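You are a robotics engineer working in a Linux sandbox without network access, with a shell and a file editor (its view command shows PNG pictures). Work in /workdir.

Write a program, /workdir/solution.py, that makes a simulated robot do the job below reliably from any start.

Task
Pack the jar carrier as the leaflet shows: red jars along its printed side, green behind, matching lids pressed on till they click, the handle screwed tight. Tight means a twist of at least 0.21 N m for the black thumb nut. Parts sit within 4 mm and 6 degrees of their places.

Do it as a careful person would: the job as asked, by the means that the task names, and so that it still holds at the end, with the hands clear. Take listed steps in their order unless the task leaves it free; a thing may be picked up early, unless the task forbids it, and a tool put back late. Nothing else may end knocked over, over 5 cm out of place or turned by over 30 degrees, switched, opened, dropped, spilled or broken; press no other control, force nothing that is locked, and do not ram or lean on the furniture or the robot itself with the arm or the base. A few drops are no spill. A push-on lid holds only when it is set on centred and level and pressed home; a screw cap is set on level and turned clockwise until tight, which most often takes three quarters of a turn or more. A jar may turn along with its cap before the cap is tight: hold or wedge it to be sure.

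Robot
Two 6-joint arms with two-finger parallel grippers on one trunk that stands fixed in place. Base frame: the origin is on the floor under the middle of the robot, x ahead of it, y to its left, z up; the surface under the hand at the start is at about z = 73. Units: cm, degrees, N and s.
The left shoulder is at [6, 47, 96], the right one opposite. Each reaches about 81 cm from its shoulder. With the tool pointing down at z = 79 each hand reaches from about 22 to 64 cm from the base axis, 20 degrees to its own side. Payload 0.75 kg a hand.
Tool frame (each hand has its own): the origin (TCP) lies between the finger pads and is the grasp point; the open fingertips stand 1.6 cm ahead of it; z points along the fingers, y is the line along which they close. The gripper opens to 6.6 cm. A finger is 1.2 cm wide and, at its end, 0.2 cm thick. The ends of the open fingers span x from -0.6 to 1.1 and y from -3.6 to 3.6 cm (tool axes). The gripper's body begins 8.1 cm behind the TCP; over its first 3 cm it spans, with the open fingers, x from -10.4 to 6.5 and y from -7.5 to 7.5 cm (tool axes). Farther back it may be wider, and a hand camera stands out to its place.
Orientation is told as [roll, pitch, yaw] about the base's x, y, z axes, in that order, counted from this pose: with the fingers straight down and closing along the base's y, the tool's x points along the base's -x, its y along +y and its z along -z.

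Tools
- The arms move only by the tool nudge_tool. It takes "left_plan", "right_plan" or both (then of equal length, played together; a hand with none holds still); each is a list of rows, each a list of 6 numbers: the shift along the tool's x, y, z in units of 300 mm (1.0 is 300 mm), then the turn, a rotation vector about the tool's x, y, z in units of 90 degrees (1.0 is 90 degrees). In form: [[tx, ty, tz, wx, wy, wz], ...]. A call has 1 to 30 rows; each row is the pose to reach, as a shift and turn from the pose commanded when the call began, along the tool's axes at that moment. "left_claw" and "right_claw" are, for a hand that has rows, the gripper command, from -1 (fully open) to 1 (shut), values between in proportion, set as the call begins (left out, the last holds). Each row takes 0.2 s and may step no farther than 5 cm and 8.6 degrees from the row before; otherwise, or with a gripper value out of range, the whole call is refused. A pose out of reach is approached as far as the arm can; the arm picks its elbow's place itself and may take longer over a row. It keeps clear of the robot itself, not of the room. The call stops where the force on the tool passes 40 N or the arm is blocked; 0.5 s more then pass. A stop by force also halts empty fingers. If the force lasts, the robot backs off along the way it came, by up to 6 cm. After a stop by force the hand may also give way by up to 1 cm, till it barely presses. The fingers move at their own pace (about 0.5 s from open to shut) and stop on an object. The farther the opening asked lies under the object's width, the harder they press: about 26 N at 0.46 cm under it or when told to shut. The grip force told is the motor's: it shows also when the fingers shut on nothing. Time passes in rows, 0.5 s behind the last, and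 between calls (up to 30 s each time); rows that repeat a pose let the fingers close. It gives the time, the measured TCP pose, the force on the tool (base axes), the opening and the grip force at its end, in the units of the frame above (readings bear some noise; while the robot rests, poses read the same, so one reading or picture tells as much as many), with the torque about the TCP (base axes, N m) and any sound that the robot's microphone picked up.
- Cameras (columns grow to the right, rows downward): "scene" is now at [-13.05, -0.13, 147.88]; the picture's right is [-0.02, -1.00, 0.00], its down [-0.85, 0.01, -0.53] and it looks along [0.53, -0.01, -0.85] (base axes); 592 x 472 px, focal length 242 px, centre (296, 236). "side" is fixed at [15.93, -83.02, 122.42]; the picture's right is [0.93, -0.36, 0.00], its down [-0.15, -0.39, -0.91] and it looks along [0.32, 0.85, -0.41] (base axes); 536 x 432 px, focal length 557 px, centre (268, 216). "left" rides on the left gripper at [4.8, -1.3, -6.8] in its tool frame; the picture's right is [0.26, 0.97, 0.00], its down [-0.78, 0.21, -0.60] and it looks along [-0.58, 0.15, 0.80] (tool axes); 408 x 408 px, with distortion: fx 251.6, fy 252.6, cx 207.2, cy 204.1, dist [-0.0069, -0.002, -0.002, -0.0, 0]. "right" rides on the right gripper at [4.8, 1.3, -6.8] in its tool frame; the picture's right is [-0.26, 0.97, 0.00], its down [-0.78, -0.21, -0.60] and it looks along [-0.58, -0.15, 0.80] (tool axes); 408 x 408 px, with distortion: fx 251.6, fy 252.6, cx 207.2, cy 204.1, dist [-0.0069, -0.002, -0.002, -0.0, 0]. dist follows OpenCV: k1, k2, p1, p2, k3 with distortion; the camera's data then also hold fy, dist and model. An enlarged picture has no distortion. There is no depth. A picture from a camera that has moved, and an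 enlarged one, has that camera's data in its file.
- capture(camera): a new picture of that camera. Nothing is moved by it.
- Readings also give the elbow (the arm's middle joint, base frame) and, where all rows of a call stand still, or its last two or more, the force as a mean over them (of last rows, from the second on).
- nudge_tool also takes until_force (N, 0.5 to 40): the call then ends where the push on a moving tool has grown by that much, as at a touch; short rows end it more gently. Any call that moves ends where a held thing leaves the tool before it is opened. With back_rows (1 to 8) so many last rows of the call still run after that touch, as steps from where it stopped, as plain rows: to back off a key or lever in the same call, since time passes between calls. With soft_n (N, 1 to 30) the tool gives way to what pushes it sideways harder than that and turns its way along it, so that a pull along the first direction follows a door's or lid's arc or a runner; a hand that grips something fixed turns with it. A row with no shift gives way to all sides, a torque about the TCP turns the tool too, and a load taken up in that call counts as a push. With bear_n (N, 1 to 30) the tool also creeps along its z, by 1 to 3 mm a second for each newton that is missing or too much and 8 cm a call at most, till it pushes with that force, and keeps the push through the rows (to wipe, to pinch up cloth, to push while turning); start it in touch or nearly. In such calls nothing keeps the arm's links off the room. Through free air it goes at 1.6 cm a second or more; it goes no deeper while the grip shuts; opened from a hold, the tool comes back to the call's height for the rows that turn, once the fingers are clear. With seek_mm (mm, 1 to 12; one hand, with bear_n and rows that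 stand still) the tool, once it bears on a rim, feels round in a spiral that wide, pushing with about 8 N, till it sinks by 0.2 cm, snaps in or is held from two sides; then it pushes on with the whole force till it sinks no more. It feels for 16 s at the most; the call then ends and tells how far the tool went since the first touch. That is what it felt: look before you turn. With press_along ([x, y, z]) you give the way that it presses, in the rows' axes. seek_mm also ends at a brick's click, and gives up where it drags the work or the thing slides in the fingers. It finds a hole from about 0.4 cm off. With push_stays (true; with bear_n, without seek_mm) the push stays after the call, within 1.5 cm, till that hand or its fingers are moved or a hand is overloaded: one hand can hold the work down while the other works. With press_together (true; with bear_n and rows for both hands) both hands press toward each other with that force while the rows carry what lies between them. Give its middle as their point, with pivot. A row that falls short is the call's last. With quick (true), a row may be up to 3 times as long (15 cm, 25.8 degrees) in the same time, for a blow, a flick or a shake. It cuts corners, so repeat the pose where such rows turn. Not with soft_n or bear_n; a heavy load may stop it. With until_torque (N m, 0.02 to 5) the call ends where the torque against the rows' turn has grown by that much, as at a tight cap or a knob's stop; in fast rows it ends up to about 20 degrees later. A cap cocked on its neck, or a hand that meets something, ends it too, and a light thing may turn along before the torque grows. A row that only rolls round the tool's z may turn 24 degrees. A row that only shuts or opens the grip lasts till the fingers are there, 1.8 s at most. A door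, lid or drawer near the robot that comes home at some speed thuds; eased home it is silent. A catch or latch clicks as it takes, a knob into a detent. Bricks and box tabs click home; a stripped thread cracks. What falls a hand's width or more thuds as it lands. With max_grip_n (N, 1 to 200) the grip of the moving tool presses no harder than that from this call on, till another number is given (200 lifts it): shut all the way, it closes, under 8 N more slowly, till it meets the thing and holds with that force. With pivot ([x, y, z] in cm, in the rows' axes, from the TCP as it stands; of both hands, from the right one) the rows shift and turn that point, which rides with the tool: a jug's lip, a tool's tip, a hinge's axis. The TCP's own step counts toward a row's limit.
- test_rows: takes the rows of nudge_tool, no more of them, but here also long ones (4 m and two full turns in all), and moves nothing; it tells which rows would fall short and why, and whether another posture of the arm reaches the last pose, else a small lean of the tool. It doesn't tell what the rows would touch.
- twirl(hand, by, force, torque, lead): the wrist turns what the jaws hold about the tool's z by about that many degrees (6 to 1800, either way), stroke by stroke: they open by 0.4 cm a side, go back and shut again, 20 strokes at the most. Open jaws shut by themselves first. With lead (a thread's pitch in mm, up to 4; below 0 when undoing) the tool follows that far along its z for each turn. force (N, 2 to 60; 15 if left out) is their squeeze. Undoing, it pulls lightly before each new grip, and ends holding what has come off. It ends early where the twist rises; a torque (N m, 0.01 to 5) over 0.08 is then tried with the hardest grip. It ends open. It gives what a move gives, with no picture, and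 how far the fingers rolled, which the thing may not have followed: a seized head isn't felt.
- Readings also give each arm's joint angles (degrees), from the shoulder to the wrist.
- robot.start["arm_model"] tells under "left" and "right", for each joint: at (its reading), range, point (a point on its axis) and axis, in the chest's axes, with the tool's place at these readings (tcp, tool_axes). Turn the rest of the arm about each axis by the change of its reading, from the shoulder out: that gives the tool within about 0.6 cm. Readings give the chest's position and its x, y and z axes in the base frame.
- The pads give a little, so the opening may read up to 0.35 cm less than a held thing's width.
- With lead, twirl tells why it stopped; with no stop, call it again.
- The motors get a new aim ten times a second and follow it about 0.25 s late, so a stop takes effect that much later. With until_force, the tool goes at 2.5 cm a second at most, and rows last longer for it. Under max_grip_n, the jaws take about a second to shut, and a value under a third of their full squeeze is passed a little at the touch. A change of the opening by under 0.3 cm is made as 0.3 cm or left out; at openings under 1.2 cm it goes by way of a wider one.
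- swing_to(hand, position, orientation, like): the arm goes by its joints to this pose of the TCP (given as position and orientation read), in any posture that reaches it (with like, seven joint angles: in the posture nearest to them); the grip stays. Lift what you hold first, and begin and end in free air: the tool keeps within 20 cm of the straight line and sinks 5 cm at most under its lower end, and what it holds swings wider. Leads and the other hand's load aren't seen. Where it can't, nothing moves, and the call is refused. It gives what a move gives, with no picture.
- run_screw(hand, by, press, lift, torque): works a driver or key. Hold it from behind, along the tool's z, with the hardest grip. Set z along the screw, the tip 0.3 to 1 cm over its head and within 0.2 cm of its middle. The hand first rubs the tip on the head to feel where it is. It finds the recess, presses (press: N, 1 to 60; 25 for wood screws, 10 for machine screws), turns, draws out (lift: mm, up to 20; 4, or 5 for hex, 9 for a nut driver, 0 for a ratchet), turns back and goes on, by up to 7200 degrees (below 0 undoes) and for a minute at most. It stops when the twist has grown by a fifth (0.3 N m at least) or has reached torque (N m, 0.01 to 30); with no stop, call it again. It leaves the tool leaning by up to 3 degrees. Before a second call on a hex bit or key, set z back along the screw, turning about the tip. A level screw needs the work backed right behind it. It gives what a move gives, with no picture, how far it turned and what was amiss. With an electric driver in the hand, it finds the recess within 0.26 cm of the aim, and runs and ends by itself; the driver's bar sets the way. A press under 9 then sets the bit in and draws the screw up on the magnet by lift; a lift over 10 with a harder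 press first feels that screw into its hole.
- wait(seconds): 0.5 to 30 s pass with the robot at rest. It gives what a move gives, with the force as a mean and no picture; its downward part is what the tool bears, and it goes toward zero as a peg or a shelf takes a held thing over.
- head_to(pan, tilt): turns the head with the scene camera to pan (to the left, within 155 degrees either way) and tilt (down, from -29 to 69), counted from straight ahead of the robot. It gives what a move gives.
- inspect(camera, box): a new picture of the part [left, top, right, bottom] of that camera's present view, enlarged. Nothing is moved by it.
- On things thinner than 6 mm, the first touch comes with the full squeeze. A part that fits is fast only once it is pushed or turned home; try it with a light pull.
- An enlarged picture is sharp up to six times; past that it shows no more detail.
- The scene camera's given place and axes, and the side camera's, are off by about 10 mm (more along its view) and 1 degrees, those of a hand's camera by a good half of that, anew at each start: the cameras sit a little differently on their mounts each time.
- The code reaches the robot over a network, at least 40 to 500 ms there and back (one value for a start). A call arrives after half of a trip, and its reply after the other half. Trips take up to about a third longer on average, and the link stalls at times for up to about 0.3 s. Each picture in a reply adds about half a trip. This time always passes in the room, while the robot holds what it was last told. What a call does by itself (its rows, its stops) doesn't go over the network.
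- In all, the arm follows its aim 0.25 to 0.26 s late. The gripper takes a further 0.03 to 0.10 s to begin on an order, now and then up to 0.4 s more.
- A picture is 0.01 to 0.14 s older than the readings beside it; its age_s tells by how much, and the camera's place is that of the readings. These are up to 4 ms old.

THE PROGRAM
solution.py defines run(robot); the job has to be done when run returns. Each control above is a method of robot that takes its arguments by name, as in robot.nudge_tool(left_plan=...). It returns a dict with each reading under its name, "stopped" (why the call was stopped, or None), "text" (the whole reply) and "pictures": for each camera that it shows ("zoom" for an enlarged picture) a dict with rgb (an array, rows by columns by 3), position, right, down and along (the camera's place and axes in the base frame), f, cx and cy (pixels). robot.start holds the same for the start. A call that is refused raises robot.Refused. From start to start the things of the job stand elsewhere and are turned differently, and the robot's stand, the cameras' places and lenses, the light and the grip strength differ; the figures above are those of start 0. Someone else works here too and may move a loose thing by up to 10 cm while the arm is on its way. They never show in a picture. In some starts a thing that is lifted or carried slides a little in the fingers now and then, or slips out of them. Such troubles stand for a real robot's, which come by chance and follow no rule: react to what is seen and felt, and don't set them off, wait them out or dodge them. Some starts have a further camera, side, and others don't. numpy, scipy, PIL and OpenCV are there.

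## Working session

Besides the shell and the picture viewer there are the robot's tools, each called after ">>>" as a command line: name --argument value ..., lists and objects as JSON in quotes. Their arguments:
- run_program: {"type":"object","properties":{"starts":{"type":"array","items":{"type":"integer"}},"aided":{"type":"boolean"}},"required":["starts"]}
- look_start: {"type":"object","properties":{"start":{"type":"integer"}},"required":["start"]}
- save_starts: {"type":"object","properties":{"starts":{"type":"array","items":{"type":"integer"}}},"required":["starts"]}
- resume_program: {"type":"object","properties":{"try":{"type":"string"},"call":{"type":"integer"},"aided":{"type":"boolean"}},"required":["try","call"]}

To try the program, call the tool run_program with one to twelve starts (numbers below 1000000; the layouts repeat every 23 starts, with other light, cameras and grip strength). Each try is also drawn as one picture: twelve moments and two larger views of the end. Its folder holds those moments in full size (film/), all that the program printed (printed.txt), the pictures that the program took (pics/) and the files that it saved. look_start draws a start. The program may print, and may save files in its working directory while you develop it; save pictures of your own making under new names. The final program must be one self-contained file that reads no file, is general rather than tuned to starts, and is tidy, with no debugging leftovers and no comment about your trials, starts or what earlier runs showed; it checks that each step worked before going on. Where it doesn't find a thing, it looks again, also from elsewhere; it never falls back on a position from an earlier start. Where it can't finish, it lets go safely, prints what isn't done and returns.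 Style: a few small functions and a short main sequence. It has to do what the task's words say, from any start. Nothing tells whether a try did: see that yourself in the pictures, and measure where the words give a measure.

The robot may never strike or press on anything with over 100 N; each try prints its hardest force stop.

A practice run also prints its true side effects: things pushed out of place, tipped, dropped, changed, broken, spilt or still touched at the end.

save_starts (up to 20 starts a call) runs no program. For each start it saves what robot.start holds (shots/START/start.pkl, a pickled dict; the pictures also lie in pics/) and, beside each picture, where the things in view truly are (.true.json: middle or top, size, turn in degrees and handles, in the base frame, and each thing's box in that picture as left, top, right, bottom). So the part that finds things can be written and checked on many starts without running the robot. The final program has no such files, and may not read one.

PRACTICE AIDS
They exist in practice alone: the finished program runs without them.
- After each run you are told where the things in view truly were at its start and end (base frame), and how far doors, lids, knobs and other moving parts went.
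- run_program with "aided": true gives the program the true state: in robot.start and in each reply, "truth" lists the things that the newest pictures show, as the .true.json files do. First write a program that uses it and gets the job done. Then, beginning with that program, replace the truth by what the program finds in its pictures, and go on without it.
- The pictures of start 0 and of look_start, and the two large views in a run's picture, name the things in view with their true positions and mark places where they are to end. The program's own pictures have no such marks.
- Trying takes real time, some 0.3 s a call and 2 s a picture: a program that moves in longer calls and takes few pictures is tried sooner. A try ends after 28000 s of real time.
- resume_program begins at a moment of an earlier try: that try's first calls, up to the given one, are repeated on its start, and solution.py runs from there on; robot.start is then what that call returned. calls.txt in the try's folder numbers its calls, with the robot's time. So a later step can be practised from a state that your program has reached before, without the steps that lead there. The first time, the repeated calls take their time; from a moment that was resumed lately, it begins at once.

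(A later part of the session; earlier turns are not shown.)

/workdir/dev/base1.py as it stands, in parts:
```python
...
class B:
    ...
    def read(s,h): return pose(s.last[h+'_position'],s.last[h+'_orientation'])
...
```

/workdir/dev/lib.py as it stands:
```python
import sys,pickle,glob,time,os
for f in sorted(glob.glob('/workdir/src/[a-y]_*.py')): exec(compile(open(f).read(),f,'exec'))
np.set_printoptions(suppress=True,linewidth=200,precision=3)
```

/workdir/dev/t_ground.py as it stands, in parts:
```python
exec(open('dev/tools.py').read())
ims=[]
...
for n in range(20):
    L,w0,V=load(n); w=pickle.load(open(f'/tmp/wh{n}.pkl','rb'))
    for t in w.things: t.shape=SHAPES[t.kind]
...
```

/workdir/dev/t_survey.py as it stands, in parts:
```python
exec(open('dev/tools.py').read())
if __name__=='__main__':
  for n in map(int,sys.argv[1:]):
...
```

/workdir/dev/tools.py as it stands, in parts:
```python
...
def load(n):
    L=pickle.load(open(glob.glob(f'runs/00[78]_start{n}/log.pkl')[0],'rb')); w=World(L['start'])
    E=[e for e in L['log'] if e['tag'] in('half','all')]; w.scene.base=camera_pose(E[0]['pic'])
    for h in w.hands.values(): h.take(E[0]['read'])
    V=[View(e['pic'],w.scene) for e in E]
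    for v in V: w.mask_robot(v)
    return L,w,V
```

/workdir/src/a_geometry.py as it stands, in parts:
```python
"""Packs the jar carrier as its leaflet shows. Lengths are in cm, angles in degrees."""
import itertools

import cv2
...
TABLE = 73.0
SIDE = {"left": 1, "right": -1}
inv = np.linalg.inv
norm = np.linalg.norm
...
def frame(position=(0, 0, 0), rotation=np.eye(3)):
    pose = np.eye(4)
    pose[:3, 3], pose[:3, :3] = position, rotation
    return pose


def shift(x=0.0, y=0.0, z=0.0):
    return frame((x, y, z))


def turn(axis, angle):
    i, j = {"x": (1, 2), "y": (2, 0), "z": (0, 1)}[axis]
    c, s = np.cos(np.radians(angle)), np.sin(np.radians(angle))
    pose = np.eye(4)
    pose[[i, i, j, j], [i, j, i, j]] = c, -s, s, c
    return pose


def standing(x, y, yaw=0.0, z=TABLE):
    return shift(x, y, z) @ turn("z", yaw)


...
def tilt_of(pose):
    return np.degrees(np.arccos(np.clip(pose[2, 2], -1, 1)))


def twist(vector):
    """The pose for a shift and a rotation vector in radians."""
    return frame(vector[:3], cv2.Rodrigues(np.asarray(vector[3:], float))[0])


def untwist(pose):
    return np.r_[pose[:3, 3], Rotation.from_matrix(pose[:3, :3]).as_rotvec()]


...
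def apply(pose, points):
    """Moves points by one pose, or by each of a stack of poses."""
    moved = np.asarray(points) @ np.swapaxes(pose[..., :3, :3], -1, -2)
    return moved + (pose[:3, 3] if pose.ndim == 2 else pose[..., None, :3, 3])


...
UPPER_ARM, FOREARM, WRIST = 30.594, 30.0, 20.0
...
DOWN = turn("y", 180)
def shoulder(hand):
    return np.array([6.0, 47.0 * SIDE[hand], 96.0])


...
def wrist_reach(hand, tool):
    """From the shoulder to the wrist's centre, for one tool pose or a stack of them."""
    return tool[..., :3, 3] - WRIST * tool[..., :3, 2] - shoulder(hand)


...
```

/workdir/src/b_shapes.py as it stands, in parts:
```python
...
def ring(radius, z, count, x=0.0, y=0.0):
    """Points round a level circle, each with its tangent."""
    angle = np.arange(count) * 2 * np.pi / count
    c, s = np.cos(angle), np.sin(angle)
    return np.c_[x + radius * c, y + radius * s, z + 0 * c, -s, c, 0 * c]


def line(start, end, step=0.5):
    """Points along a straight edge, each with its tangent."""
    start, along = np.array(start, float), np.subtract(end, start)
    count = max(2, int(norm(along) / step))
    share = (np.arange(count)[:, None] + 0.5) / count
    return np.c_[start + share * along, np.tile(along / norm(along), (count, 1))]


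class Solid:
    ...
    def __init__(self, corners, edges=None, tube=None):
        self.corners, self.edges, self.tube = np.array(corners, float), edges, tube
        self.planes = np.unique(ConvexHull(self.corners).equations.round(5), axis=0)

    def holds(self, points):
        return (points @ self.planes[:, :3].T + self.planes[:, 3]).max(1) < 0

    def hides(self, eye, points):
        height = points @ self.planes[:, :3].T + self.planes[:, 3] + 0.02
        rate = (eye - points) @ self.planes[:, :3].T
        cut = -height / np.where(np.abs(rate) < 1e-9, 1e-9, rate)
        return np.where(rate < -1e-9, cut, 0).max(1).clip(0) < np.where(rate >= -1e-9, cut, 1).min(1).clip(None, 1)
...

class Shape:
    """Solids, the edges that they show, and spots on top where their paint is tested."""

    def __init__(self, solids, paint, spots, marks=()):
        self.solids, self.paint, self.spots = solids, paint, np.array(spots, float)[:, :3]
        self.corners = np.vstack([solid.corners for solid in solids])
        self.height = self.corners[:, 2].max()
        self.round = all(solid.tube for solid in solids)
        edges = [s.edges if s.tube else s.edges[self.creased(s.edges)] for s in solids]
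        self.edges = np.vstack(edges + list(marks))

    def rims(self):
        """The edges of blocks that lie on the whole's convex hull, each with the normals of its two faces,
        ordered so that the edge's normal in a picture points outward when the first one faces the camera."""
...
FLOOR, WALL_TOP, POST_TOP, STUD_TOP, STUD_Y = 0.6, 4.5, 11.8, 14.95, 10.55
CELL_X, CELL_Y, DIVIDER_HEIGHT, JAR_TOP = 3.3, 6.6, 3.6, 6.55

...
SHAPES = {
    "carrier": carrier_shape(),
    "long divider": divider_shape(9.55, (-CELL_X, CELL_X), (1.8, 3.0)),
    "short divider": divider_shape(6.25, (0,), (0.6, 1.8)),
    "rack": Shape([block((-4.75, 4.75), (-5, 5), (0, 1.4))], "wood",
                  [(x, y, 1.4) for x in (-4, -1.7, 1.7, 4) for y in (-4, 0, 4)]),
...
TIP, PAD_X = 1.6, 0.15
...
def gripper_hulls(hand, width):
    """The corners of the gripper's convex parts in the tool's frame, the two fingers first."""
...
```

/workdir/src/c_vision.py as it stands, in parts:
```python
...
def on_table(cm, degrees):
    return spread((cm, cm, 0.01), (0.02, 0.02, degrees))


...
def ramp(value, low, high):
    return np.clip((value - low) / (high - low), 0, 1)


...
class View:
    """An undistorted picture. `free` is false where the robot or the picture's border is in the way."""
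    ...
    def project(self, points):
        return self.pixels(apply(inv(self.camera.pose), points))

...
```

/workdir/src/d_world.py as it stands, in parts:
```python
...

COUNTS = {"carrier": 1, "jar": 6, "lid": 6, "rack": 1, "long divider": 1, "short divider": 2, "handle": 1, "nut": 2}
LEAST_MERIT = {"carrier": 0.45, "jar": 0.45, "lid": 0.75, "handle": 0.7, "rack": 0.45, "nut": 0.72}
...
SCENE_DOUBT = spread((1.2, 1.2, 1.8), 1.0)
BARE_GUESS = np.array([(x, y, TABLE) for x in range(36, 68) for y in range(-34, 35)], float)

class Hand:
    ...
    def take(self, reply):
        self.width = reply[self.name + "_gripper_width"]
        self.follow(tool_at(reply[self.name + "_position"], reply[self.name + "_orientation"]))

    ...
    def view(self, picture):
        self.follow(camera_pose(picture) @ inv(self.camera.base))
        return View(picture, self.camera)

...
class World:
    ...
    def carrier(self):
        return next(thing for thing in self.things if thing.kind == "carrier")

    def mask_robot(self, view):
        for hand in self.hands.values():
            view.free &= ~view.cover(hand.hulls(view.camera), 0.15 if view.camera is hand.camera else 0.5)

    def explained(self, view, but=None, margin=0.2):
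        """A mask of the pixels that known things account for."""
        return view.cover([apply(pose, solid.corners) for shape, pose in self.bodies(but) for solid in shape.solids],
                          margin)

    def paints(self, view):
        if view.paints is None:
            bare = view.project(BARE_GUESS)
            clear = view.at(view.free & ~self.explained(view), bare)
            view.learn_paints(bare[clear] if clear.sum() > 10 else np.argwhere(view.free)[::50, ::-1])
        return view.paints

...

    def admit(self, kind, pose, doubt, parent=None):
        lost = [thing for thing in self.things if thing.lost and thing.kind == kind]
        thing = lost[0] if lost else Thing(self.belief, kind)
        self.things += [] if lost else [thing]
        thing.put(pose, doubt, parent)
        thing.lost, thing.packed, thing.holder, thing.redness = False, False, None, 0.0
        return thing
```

View /tmp/m.png

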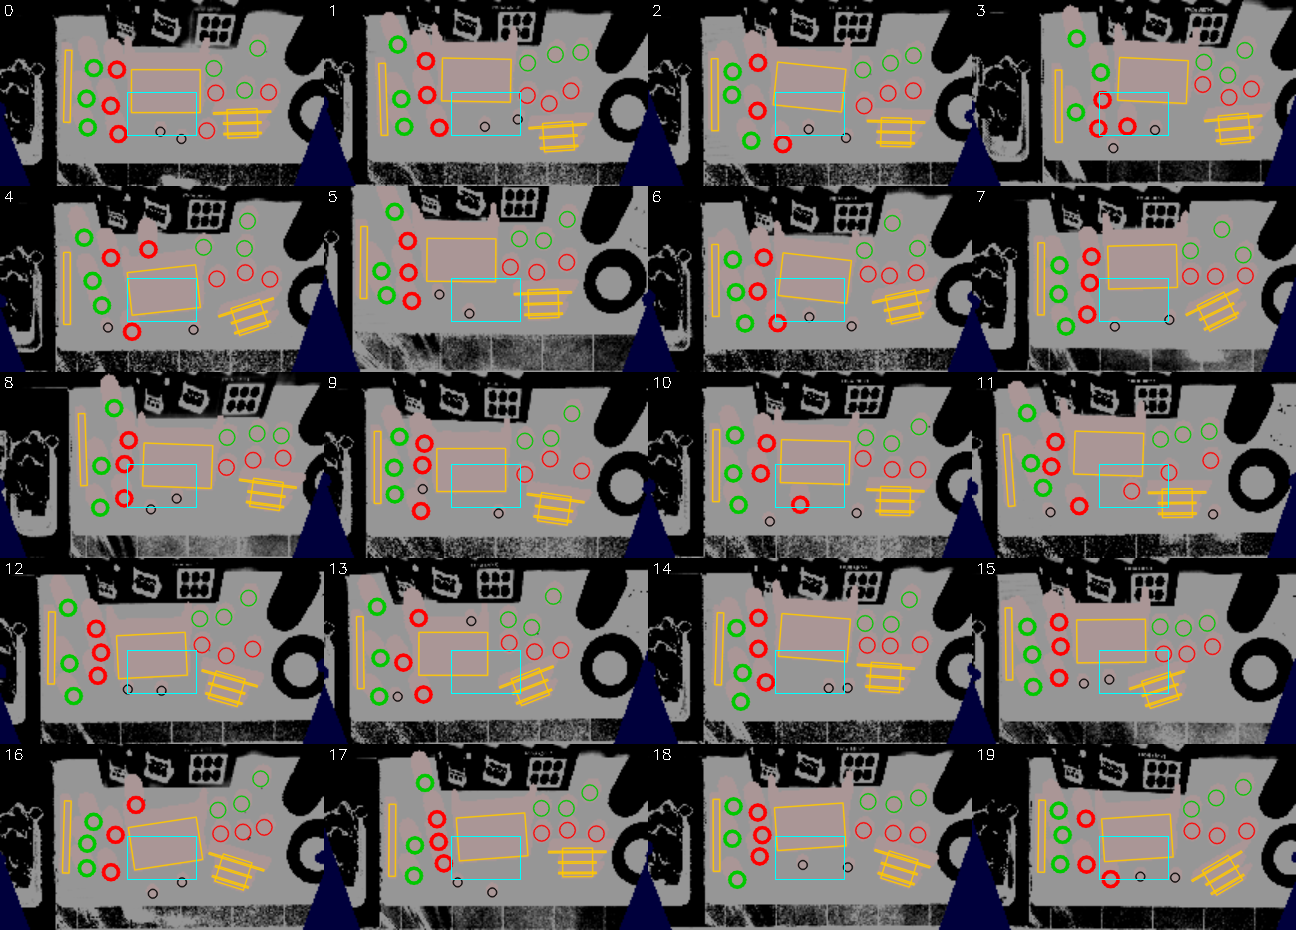

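```bash
cd /workdir; python3 - <<'E'
s=open('/workdir/src/b_shapes.py').read()
s=s.replace('''        self.planes = np.unique(ConvexHull(self.corners).equations.round(5), axis=0)
''','''        self.planes = np.unique(ConvexHull(self.corners).equations.round(5), axis=0)
        self.low, self.high = self.corners.min(0), self.corners.max(0)

    def gaps(self, points):
        """How far the points are from this solid and from the room under it."""
        radius = self.tube[1] if self.tube else 0.0
        aside = np.maximum(self.low + radius - points, points - self.high + radius)[:, :2].clip(0)
        return np.hypot((norm(aside, axis=1) - radius).clip(0), (points[:, 2] - self.high[2]).clip(0))
''')
s=s.replace('''class Shape:''','''def skin(corners, step):
    """Points about a step apart all over the convex hull of these corners."""
    points = []
    for triangle in corners[ConvexHull(corners).simplices]:
        count = int(2 * norm(triangle - np.roll(triangle, 1, 0), axis=1).max() / step) + 1
        shares = [(i, j, count - i - j) for i in range(count + 1) for j in range(count + 1 - i)]
        points.append(np.array(shares) @ triangle / count)
    points = np.vstack([corners] + points)
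    return points[np.unique(np.floor(points / step), axis=0, return_index=True)[1]]


class Shape:''')
s=s.replace('''        self.edges = np.vstack(edges + list(marks))
''','''        self.edges = np.vstack(edges + list(marks))
        self.skin = np.vstack([self.corners] + [skin(solid.corners, 0.8) for solid in solids])
        self.radius = norm(self.corners[:, :2], axis=1).max()
''')
s=s.replace("CELL_X, CELL_Y, DIVIDER_HEIGHT, JAR_TOP = 3.3, 6.6, 3.6, 6.55","CELL_X, CELL_Y, DIVIDER_HEIGHT, JAR_TOP, LID_SEAT, HANDLE_TOP = 3.3, 6.6, 3.6, 6.55, 5.6, POST_TOP + 1.6")
open('/workdir/src/b_shapes.py','w').write(s)
s=open('/workdir/src/a_geometry.py').read()
s=s.replace("import itertools\n","import functools\nimport itertools\nfrom collections import namedtuple\n")
open('/workdir/src/a_geometry.py','w').write(s)
s=open('/workdir/src/d_world.py').read()
s=s.replace('''    def admit(''','''    def map_ground(self, view):
        """Notes how deep each cm of the table's plane lies in bare table (above 0) or in something foreign."""
        bare = np.maximum(self.paints(view)["table"], self.explained(view, margin=0.5))
        bare = view.at(np.where(view.free, bare, 0.5).astype(np.float32), view.project(GROUND))
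        inside = (cv2.blur(bare, (2, 2)) > 0.7).astype(np.uint8)
        self.ground = cv2.distanceTransform(inside, cv2.DIST_L2, 5) - cv2.distanceTransform(1 - inside, cv2.DIST_L2, 5)
        self.front = min(apply(pose, shape.corners)[:, 0].min() for shape, pose in self.bodies()) - 2

    def ground_at(self, points):
        index = np.rint(points[..., :2] - GROUND[0, 0, :2]).astype(int).clip(0, np.subtract(GROUND.shape[:2], 1))
        return self.ground[index[..., 0], index[..., 1]]

    def admit(''')
s=s.replace("BARE_GUESS =","GROUND = np.array([[(x, y, TABLE) for y in range(-56, 57)] for x in range(24, 86)], float)\nBARE_GUESS =")
open('/workdir/src/d_world.py','w').write(s)
E
cat > src/e_planning.py <<'E'

# ---------------------------------------------------------------- planning

REACH, NEAR, NEVER = 59.6, 2.0, 1e3
WIDTHS = {"jar": 5.0, "lid": 5.2, "nut": 2.94, "handle": 2.2, "long divider": 0.5, "short divider": 0.5}
LEANS = (0, 8, 15, 21, 27, 33, 38, 43)
Grasp = namedtuple("Grasp", "tool width cost")
Plan = namedtuple("Plan", "cost hand grasp source goal")


def pinch(x, y, low, heading, lean):
    """The tool's pose with its fingertips about (x, y), reaching down to `low`, and leaning toward the heading."""
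    height = low + 0.6 * np.cos(np.radians(lean)) + 0.48 * abs(np.sin(np.radians(lean)))
    return standing(x, y, heading, height) @ turn("y", -lean) @ DOWN @ shift(-PAD_X, 0, 0.6 - TIP)


@functools.cache
def grasps(kind, upright=False):
    """The ways to hold a thing, in its own frame."""
    if kind == "carrier":
        spots = [(-6.75, y, 2.7, heading, 0.8, 0.1 * abs(y)) for y in (-7, -5, -2, 0, 2, 5, 7) for heading in (-90, 90)]
        spots += [(x, y, 2.7, 0, 1.8, 1.5) for x in (-5.2, -4) for y in (-STUD_Y, STUD_Y)]
        spots += [(0, y, 8.0, heading, 2.2, 2.5) for y in (-STUD_Y, STUD_Y) for heading in (-90, 90)]
    elif SHAPES[kind].round:
        lows = {"jar": (3.0, 3.6, 4.15), "lid": (0.25,), "nut": (0.55,)}[kind]
        spots = [(0, 0, low, 0, WIDTHS[kind], 1.2 * (low - lows[0])) for low in lows]
    else:
        offsets = {"handle": range(-4, 3), "long divider": range(-3, 4), "short divider": (-4.5, -3.7, -3, -2, -1.2)}
        spots = [(0, y, 0.25 if kind == "handle" else 1.8, 90, WIDTHS[kind], 0.08 * y * y) for y in offsets[kind]]
    return [Grasp(pinch(x, y, low, heading, lean), width, cost + lean / 25 + (lean / 35) ** 4)
            for x, y, low, heading, width, cost in spots for lean in ((0,) if upright else LEANS)]


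def stances(kind, pose):
    """The poses in which a thing looks just the same."""
    step = 360 if kind == "carrier" else 15 if SHAPES[kind].round else 180
    return np.array([pose @ turn("z", angle) for angle in range(0, 360, step)])


@functools.cache
def gripper_points(hand, width):
    """Points on the gripper, and the room that each of them needs."""
    hulls = gripper_hulls(hand, width)
    fingers = np.vstack([np.vstack([corners, skin(corners, 0.45)]) for corners in hulls[:2]])
    body = np.vstack([np.vstack([corners, skin(corners, 1.1)]) for corners in hulls[2:]])
    return np.vstack([fingers, body]), np.r_[np.full(len(fingers), 0.08), np.full(len(body), 0.4)]


def gaps_to(bodies, points, needs=0.0):
    """For each body and each row of points, the least gap between them, up to NEAR."""
    gaps, needs = np.full((len(bodies), len(points)), NEAR), np.broadcast_to(needs, points.shape[:2])
    rows, columns = np.nonzero(points[..., 2] < TABLE + STUD_TOP + 2 * NEAR)
    points, needs = points[rows, columns], needs[rows, columns]
    for gap, (shape, pose) in zip(gaps, bodies):
        corners = apply(pose, shape.corners)
        near = np.flatnonzero(points[:, 2] < corners[:, 2].max() + NEAR + 0.4)
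        near = near[(np.abs(points[near, :2] - pose[:2, 3]) < shape.radius + NEAR + 0.4).all(1)]
        local = apply(inv(pose), points[near])
        np.minimum.at(gap, rows[near], np.min([solid.gaps(local) for solid in shape.solids], 0) - needs[near])
    return gaps


def heading_of(hand, tool):
    """The direction of the arm, and how far the gripper is turned from it."""
    wrist = wrist_reach(hand, tool)
    arm = np.degrees(np.arctan2(wrist[..., 1], wrist[..., 0]))
    return arm, (np.degrees(np.arctan2(-tool[..., 0, 1], tool[..., 1, 1])) - arm + 180) % 360 - 180


def within_reach(hand, tool):
    """The same pose, drawn level toward the shoulder if it is out of reach."""
    wrist = wrist_reach(hand, tool)
    excess = max(0.0, 1 - np.sqrt(REACH ** 2 - wrist[2] ** 2) / norm(wrist[:2]))
    return shift(*(-excess * wrist[:2])) @ tool


def raised(pose, z):
    return shift(0, 0, z - pose[2, 3]) @ pose


def sweep(hand, start, end, step):
    """Poses after `start` up to `end`, about `step` cm apart, with the wrist on a straight line."""
    headings = [sum(heading_of(hand, pose)) for pose in (start, end)]
    first, last = (turn("z", -heading) @ frame(rotation=pose[:3, :3]) for heading, pose in zip(headings, (start, end)))
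    bend = untwist(inv(first) @ last)
    count = int(max(norm(end[:3, 3] - start[:3, 3]) / step, abs(headings[1] - headings[0]) / (2.2 * step),
                    np.degrees(norm(bend)) / (2 * step))) + 1
    poses = []
    for share in np.arange(1, count + 1) / count:
        wrist = shoulder(hand) + (1 - share) * wrist_reach(hand, start) + share * wrist_reach(hand, end)
        heading = (1 - share) * headings[0] + share * headings[1]
        poses.append(frame(wrist) @ turn("z", heading) @ first @ twist(share * bend) @ shift(0, 0, WRIST))
    return poses


class Planner:
    """Chooses grasps, paths and places from what the world is believed to be."""

    def __init__(self, world):
        self.world = world

    def costs(self, hand, tools, widths, bodies, lift):
        """How awkward each tool pose is, if it is to be left straight upward by `lift`."""
        reach = np.maximum(*(norm(wrist_reach(hand, shift(0, 0, z) @ tools), axis=1) for z in (0, lift)))
        twisted = np.abs(heading_of(hand, tools)[1])
        costs = np.where((reach > REACH) | (twisted > 140), NEVER, ramp(reach, 56.5, REACH) ** 2 + (twisted / 110) ** 2)
        for width in set(widths[costs < NEVER]):
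            rows = np.flatnonzero((costs < NEVER) & (widths == width))
            points, needs = gripper_points(hand, round(width, 1))
            points = apply(tools[rows], points)
            height = points[..., 2] - TABLE
            gaps = np.vstack([gaps_to(bodies, points, needs), (height[:, needs > 0.1].min(1) - 0.5).clip(None, NEAR)])
            foreign = (1.5 - self.world.ground_at(points)).clip(0, 4) * ramp(-height, -22, -6) * (points[..., 0] > self.world.front)
            costs[rows] += np.where(gaps < 0, NEVER, 0.8 / (gaps.clip(0) + 0.15) - 0.8 / (NEAR + 0.15)).sum(0)
            costs[rows] += foreign.max(1)
        return costs

    def stance_costs(self, hand, thing, pose, options, room):
        """For each grasp, the cost of the best stance of the thing at this pose, and that stance."""
        poses = stances(thing.kind, pose)
        tools = np.vstack([poses @ grasp.tool for grasp in options])
        widths = np.repeat([min(6.6, grasp.width + room) for grasp in options], len(poses))
        bodies = self.world.bodies(thing) + [(thing.shape, pose)] * (not thing.shape.round)
        lift = LIFTS[thing.kind] if self.in_carrier(pose) else min(3.0, LIFTS[thing.kind])
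        costs = self.costs(hand, tools, widths, bodies, lift).reshape(len(options), -1)
        return costs.min(1), poses[costs.argmin(1)]

    def in_carrier(self, pose):
        return (np.abs(apply(inv(self.world.carrier.pose), pose[:3, 3])[:2]) < (7.15, 11.45)).all()

    def ends(self, thing, pose, room, upright=False):
        return {hand: self.stance_costs(hand, thing, pose, grasps(thing.kind, upright), room) for hand in SIDE}

    def join(self, thing, sources, goals, upright=False):
        """The best plan between a source and a goal, both as `ends` gives them."""
        options = grasps(thing.kind, upright)
        return min((Plan(grasp.cost + sources[hand][0][k] + goals[hand][0][k], hand, grasp, sources[hand][1][k],
                         goals[hand][1][k]) for hand in SIDE for k, grasp in enumerate(options)), key=lambda p: p.cost)

    def direct(self, thing, goal):
        upright = thing.kind == "nut" and self.in_carrier(goal)
        return self.join(thing, self.ends(thing, thing.pose, 1.4, upright), self.ends(thing, goal, 0.8, upright), upright)

    def free_spots(self, thing, hands, reserved, count=12):
        """Roomy spots on the bare table that these hands reach with little lean, the best first."""
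        spots = GROUND.reshape(-1, 3)
        spots = spots[(self.world.ground_at(spots) > thing.shape.radius + 1.5) & (spots[:, 0] > self.world.front + thing.shape.radius)]
        rim = ring(thing.shape.radius, 0.5, 12)[:, :3]
        near, far = (gaps_to(self.world.bodies(thing) + reserved, spots[:, None] + rim * (k, k, 1)) for k in (1, 1 + 2 / thing.shape.radius))
        excess = sum((norm(spots[:, :2] - shoulder(hand)[:2], axis=1) - 56).clip(0) for hand in hands)
        costs = (NEVER * (near.min(0) < 0.8) + (2 * NEAR - near - far).sum(0) + 0.05 * excess ** 2
                 + 0.04 * norm(spots - thing.pose[:3, 3], axis=1))
        chosen = []
        while len(chosen) < count and costs.min() < NEVER:
            chosen.append(spots[costs.argmin()])
            costs[norm(spots - chosen[-1], axis=1) < 3.5] = NEVER
        return [frame(spot) for spot in chosen]

    def via_table(self, thing, goal, hand, reserved=()):
        """The best plan to set a thing down where that hand can take it on, to `goal` if one is given."""
        upright, plans = thing.kind == "nut", []
        sources = self.ends(thing, thing.pose, 1.4)
        goals = None if goal is None else self.ends(thing, goal, 0.8, upright)
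        first = min(SIDE, key=lambda name: sources[name][0].min() - 2 * (name == hand))
        for spot in self.free_spots(thing, {first, hand}, list(reserved)):
            there = self.ends(thing, spot, 1.4)
            plan, onward = self.join(thing, sources, there), self.ends(thing, spot, 1.4, True) if upright else there
            rest = onward[hand][0].min() if goal is None else self.join(thing, onward, goals, upright).cost
            plans.append(plan._replace(cost=plan.cost + rest))
        return min(plans, key=lambda plan: plan.cost, default=Plan(NEVER, *[None] * 4))

    def route(self, hand, start, end, width, load=None, step=3.0):
        """Legs of poses from `start` up, across and down to `end`, as low as is safe."""
        points, needs = gripper_points(hand, round(width, 1))
        if load:
            points, needs = np.vstack([points, apply(load.local, load.shape.skin)]), np.r_[needs, np.zeros(len(load.shape.skin))]
        lowest = min(start[2, 3], end[2, 3])
        for z in np.r_[np.arange(lowest, TABLE + 26, 1.5), TABLE + 26]:
            first, last = (within_reach(hand, raised(pose, max(z, pose[2, 3]))) for pose in (start, end))
            across = sweep(hand, first, last, 1.5)
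            swept = apply(np.array([first] + across), points)
            room = np.minimum(gaps_to(self.world.bodies(load), swept, needs).min(0), swept[..., 2].min(1) - TABLE)
            away = norm(np.array([first] + across)[:, None, :2, 3] - [start[:2, 3], end[:2, 3]], axis=2).min(1)
            foreign = (self.world.ground_at(swept) < 0) & (swept[..., 2] < TABLE + 12) & (swept[..., 0] > self.world.front)
            if (room >= 0.9 + 0.9 * ramp(away, 0, 6)).all() and not foreign[away > 6].any():
                break
        return [sweep(hand, a, b, step) for a, b in ((start, first), (first, last), (last, end)) if norm(a - b) > 0.05]


LIFTS = {"carrier": 3.0, "long divider": 12.0, "short divider": 5.5, "jar": 6.0, "lid": 3.0, "handle": 4.5, "nut": 3.0}
E
cat > dev/t_plan0.py <<'E'
exec(open('dev/tools.py').read())
def world(n):
    L,w0,V=load(n); w=pickle.load(open(f'/tmp/wh{n}.pkl','rb'))
    for t in w.things: t.shape=SHAPES[t.kind]
    e=[e for e in L['log'] if e['tag']=='all'][0]
    for h in w.hands.values(): h.take(e['read'])
    v=View(e['pic'],w.scene); w.mask_robot(v); w.map_ground(v); return w
def desc(p):
    if p.cost>=NEVER: return '--'
    t=p.grasp.tool; return f"{p.hand[0]}{p.cost:.1f}/{180-tilt_of(t):.0f}"
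PL=[('long divider',shift(0,0,FLOOR))]+[('short divider',standing(0,y,90,FLOOR)) for y in(3.3,-3.3)]+[('jar',shift(x,y,FLOOR)) for x in(3.3,-3.3) for y in(-6.6,0,6.6)]+[('lid',shift(x,y,FLOOR+LID_SEAT)) for x in(3.3,-3.3) for y in(6.6,0,-6.6)]+[('handle',shift(0,0,POST_TOP))]+[('nut',shift(0,y,HANDLE_TOP)) for y in(10.55,-10.55)]
if __name__=='__main__':
    w=world(0); P=Planner(w); print(len(gripper_points('left',6.0)[0]))
    for C in [(44,0,0),(46,0,0),(48,0,0),(50,0,0),(54,0,0),(46,5,0),(46,5,-15),(44,8,-15),(46,-4,0),(51,7,0)]:
        for t in w.things: t.lost=t.kind!='carrier'
        w.carrier.put(standing(*C),on_table(0,0)); t0=time.time(); out=[]
        for kind,pl in PL:
            t=[t for t in w.things if t.kind==kind and t.lost][0]; up=kind=='nut'
            e=P.ends(t,w.carrier.pose@pl,0.8,up); G=grasps(kind,up); s=[]
            for h in SIDE:
                c=e[h][0]+[g.cost for g in G]; s.append('-' if c.min()>=NEVER else f'{c.min():.0f}')
            out.append('/'.join(s)); t.put(w.carrier.pose@pl,on_table(0,0)); t.lost=False
        print(C,'div',*out[:3],' jar',*out[3:9],' lid',*out[9:15],' h',*out[15:],round(time.time()-t0,1))
E
python3 dev/t_plan0.py
```

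```text
1731
(44, 0, 0) div 3/3 3/4 4/3  jar 6/5 4/5 6/7 4/5 4/5 5/5  lid 2/4 2/2 4/2 2/2 1/1 2/2  h 2/2 1/- -/1 3.5
(46, 0, 0) div 4/4 3/4 4/3  jar 6/- 4/5 7/7 4/5 4/5 5/5  lid 3/4 2/2 4/3 2/2 1/1 3/2  h 3/3 1/- -/1 2.6
(48, 0, 0) div 4/4 3/5 5/3  jar 6/- 5/5 7/8 4/5 4/5 5/6  lid 3/5 3/2 5/4 2/2 2/2 3/2  h 3/3 1/- -/1 2.4
(50, 0, 0) div 5/5 3/5 5/3  jar 7/- 5/6 7/- 5/5 4/5 5/7  lid 5/6 3/3 6/- 2/3 2/2 3/2  h 4/4 2/- -/2 2.0
(54, 0, 0) div -/- 4/- -/4  jar -/- 7/8 7/- 6/5 5/6 7/8  lid 5/- 5/4 -/- 2/4 3/2 4/4  h 5/5 -/- -/- 1.1
(46, 5, 0) div 3/7 3/- 3/3  jar 6/- 4/6 6/- 4/5 4/5 5/8  lid 1/7 2/3 3/- 2/3 1/2 2/3  h 2/4 1/- -/3 2.8
(46, 5, -15) div 3/5 3/- 3/5  jar 6/- 4/6 6/- 4/6 4/6 5/11  lid 2/7 2/3 3/4 1/5 1/2 1/3  h 2/3 1/- -/1 2.9
(44, 8, -15) div 2/7 3/- 3/-  jar 5/- 4/7 6/- 4/6 4/6 5/12  lid 1/- 1/3 2/- 1/6 1/3 1/4  h 2/3 1/- -/1 3.1
(46, -4, 0) div 5/3 3/3 10/3  jar 7/5 5/5 6/6 5/5 4/5 6/4  lid 5/3 3/2 6/2 2/1 2/1 4/2  h 4/2 1/- -/1 2.8
(51, 7, 0) div 3/- 3/- 3/6  jar 6/- 4/- 7/- 4/6 4/8 5/-  lid 2/- 2/- 4/- 1/6 1/3 2/4  h 3/7 1/- -/- 1.9
```

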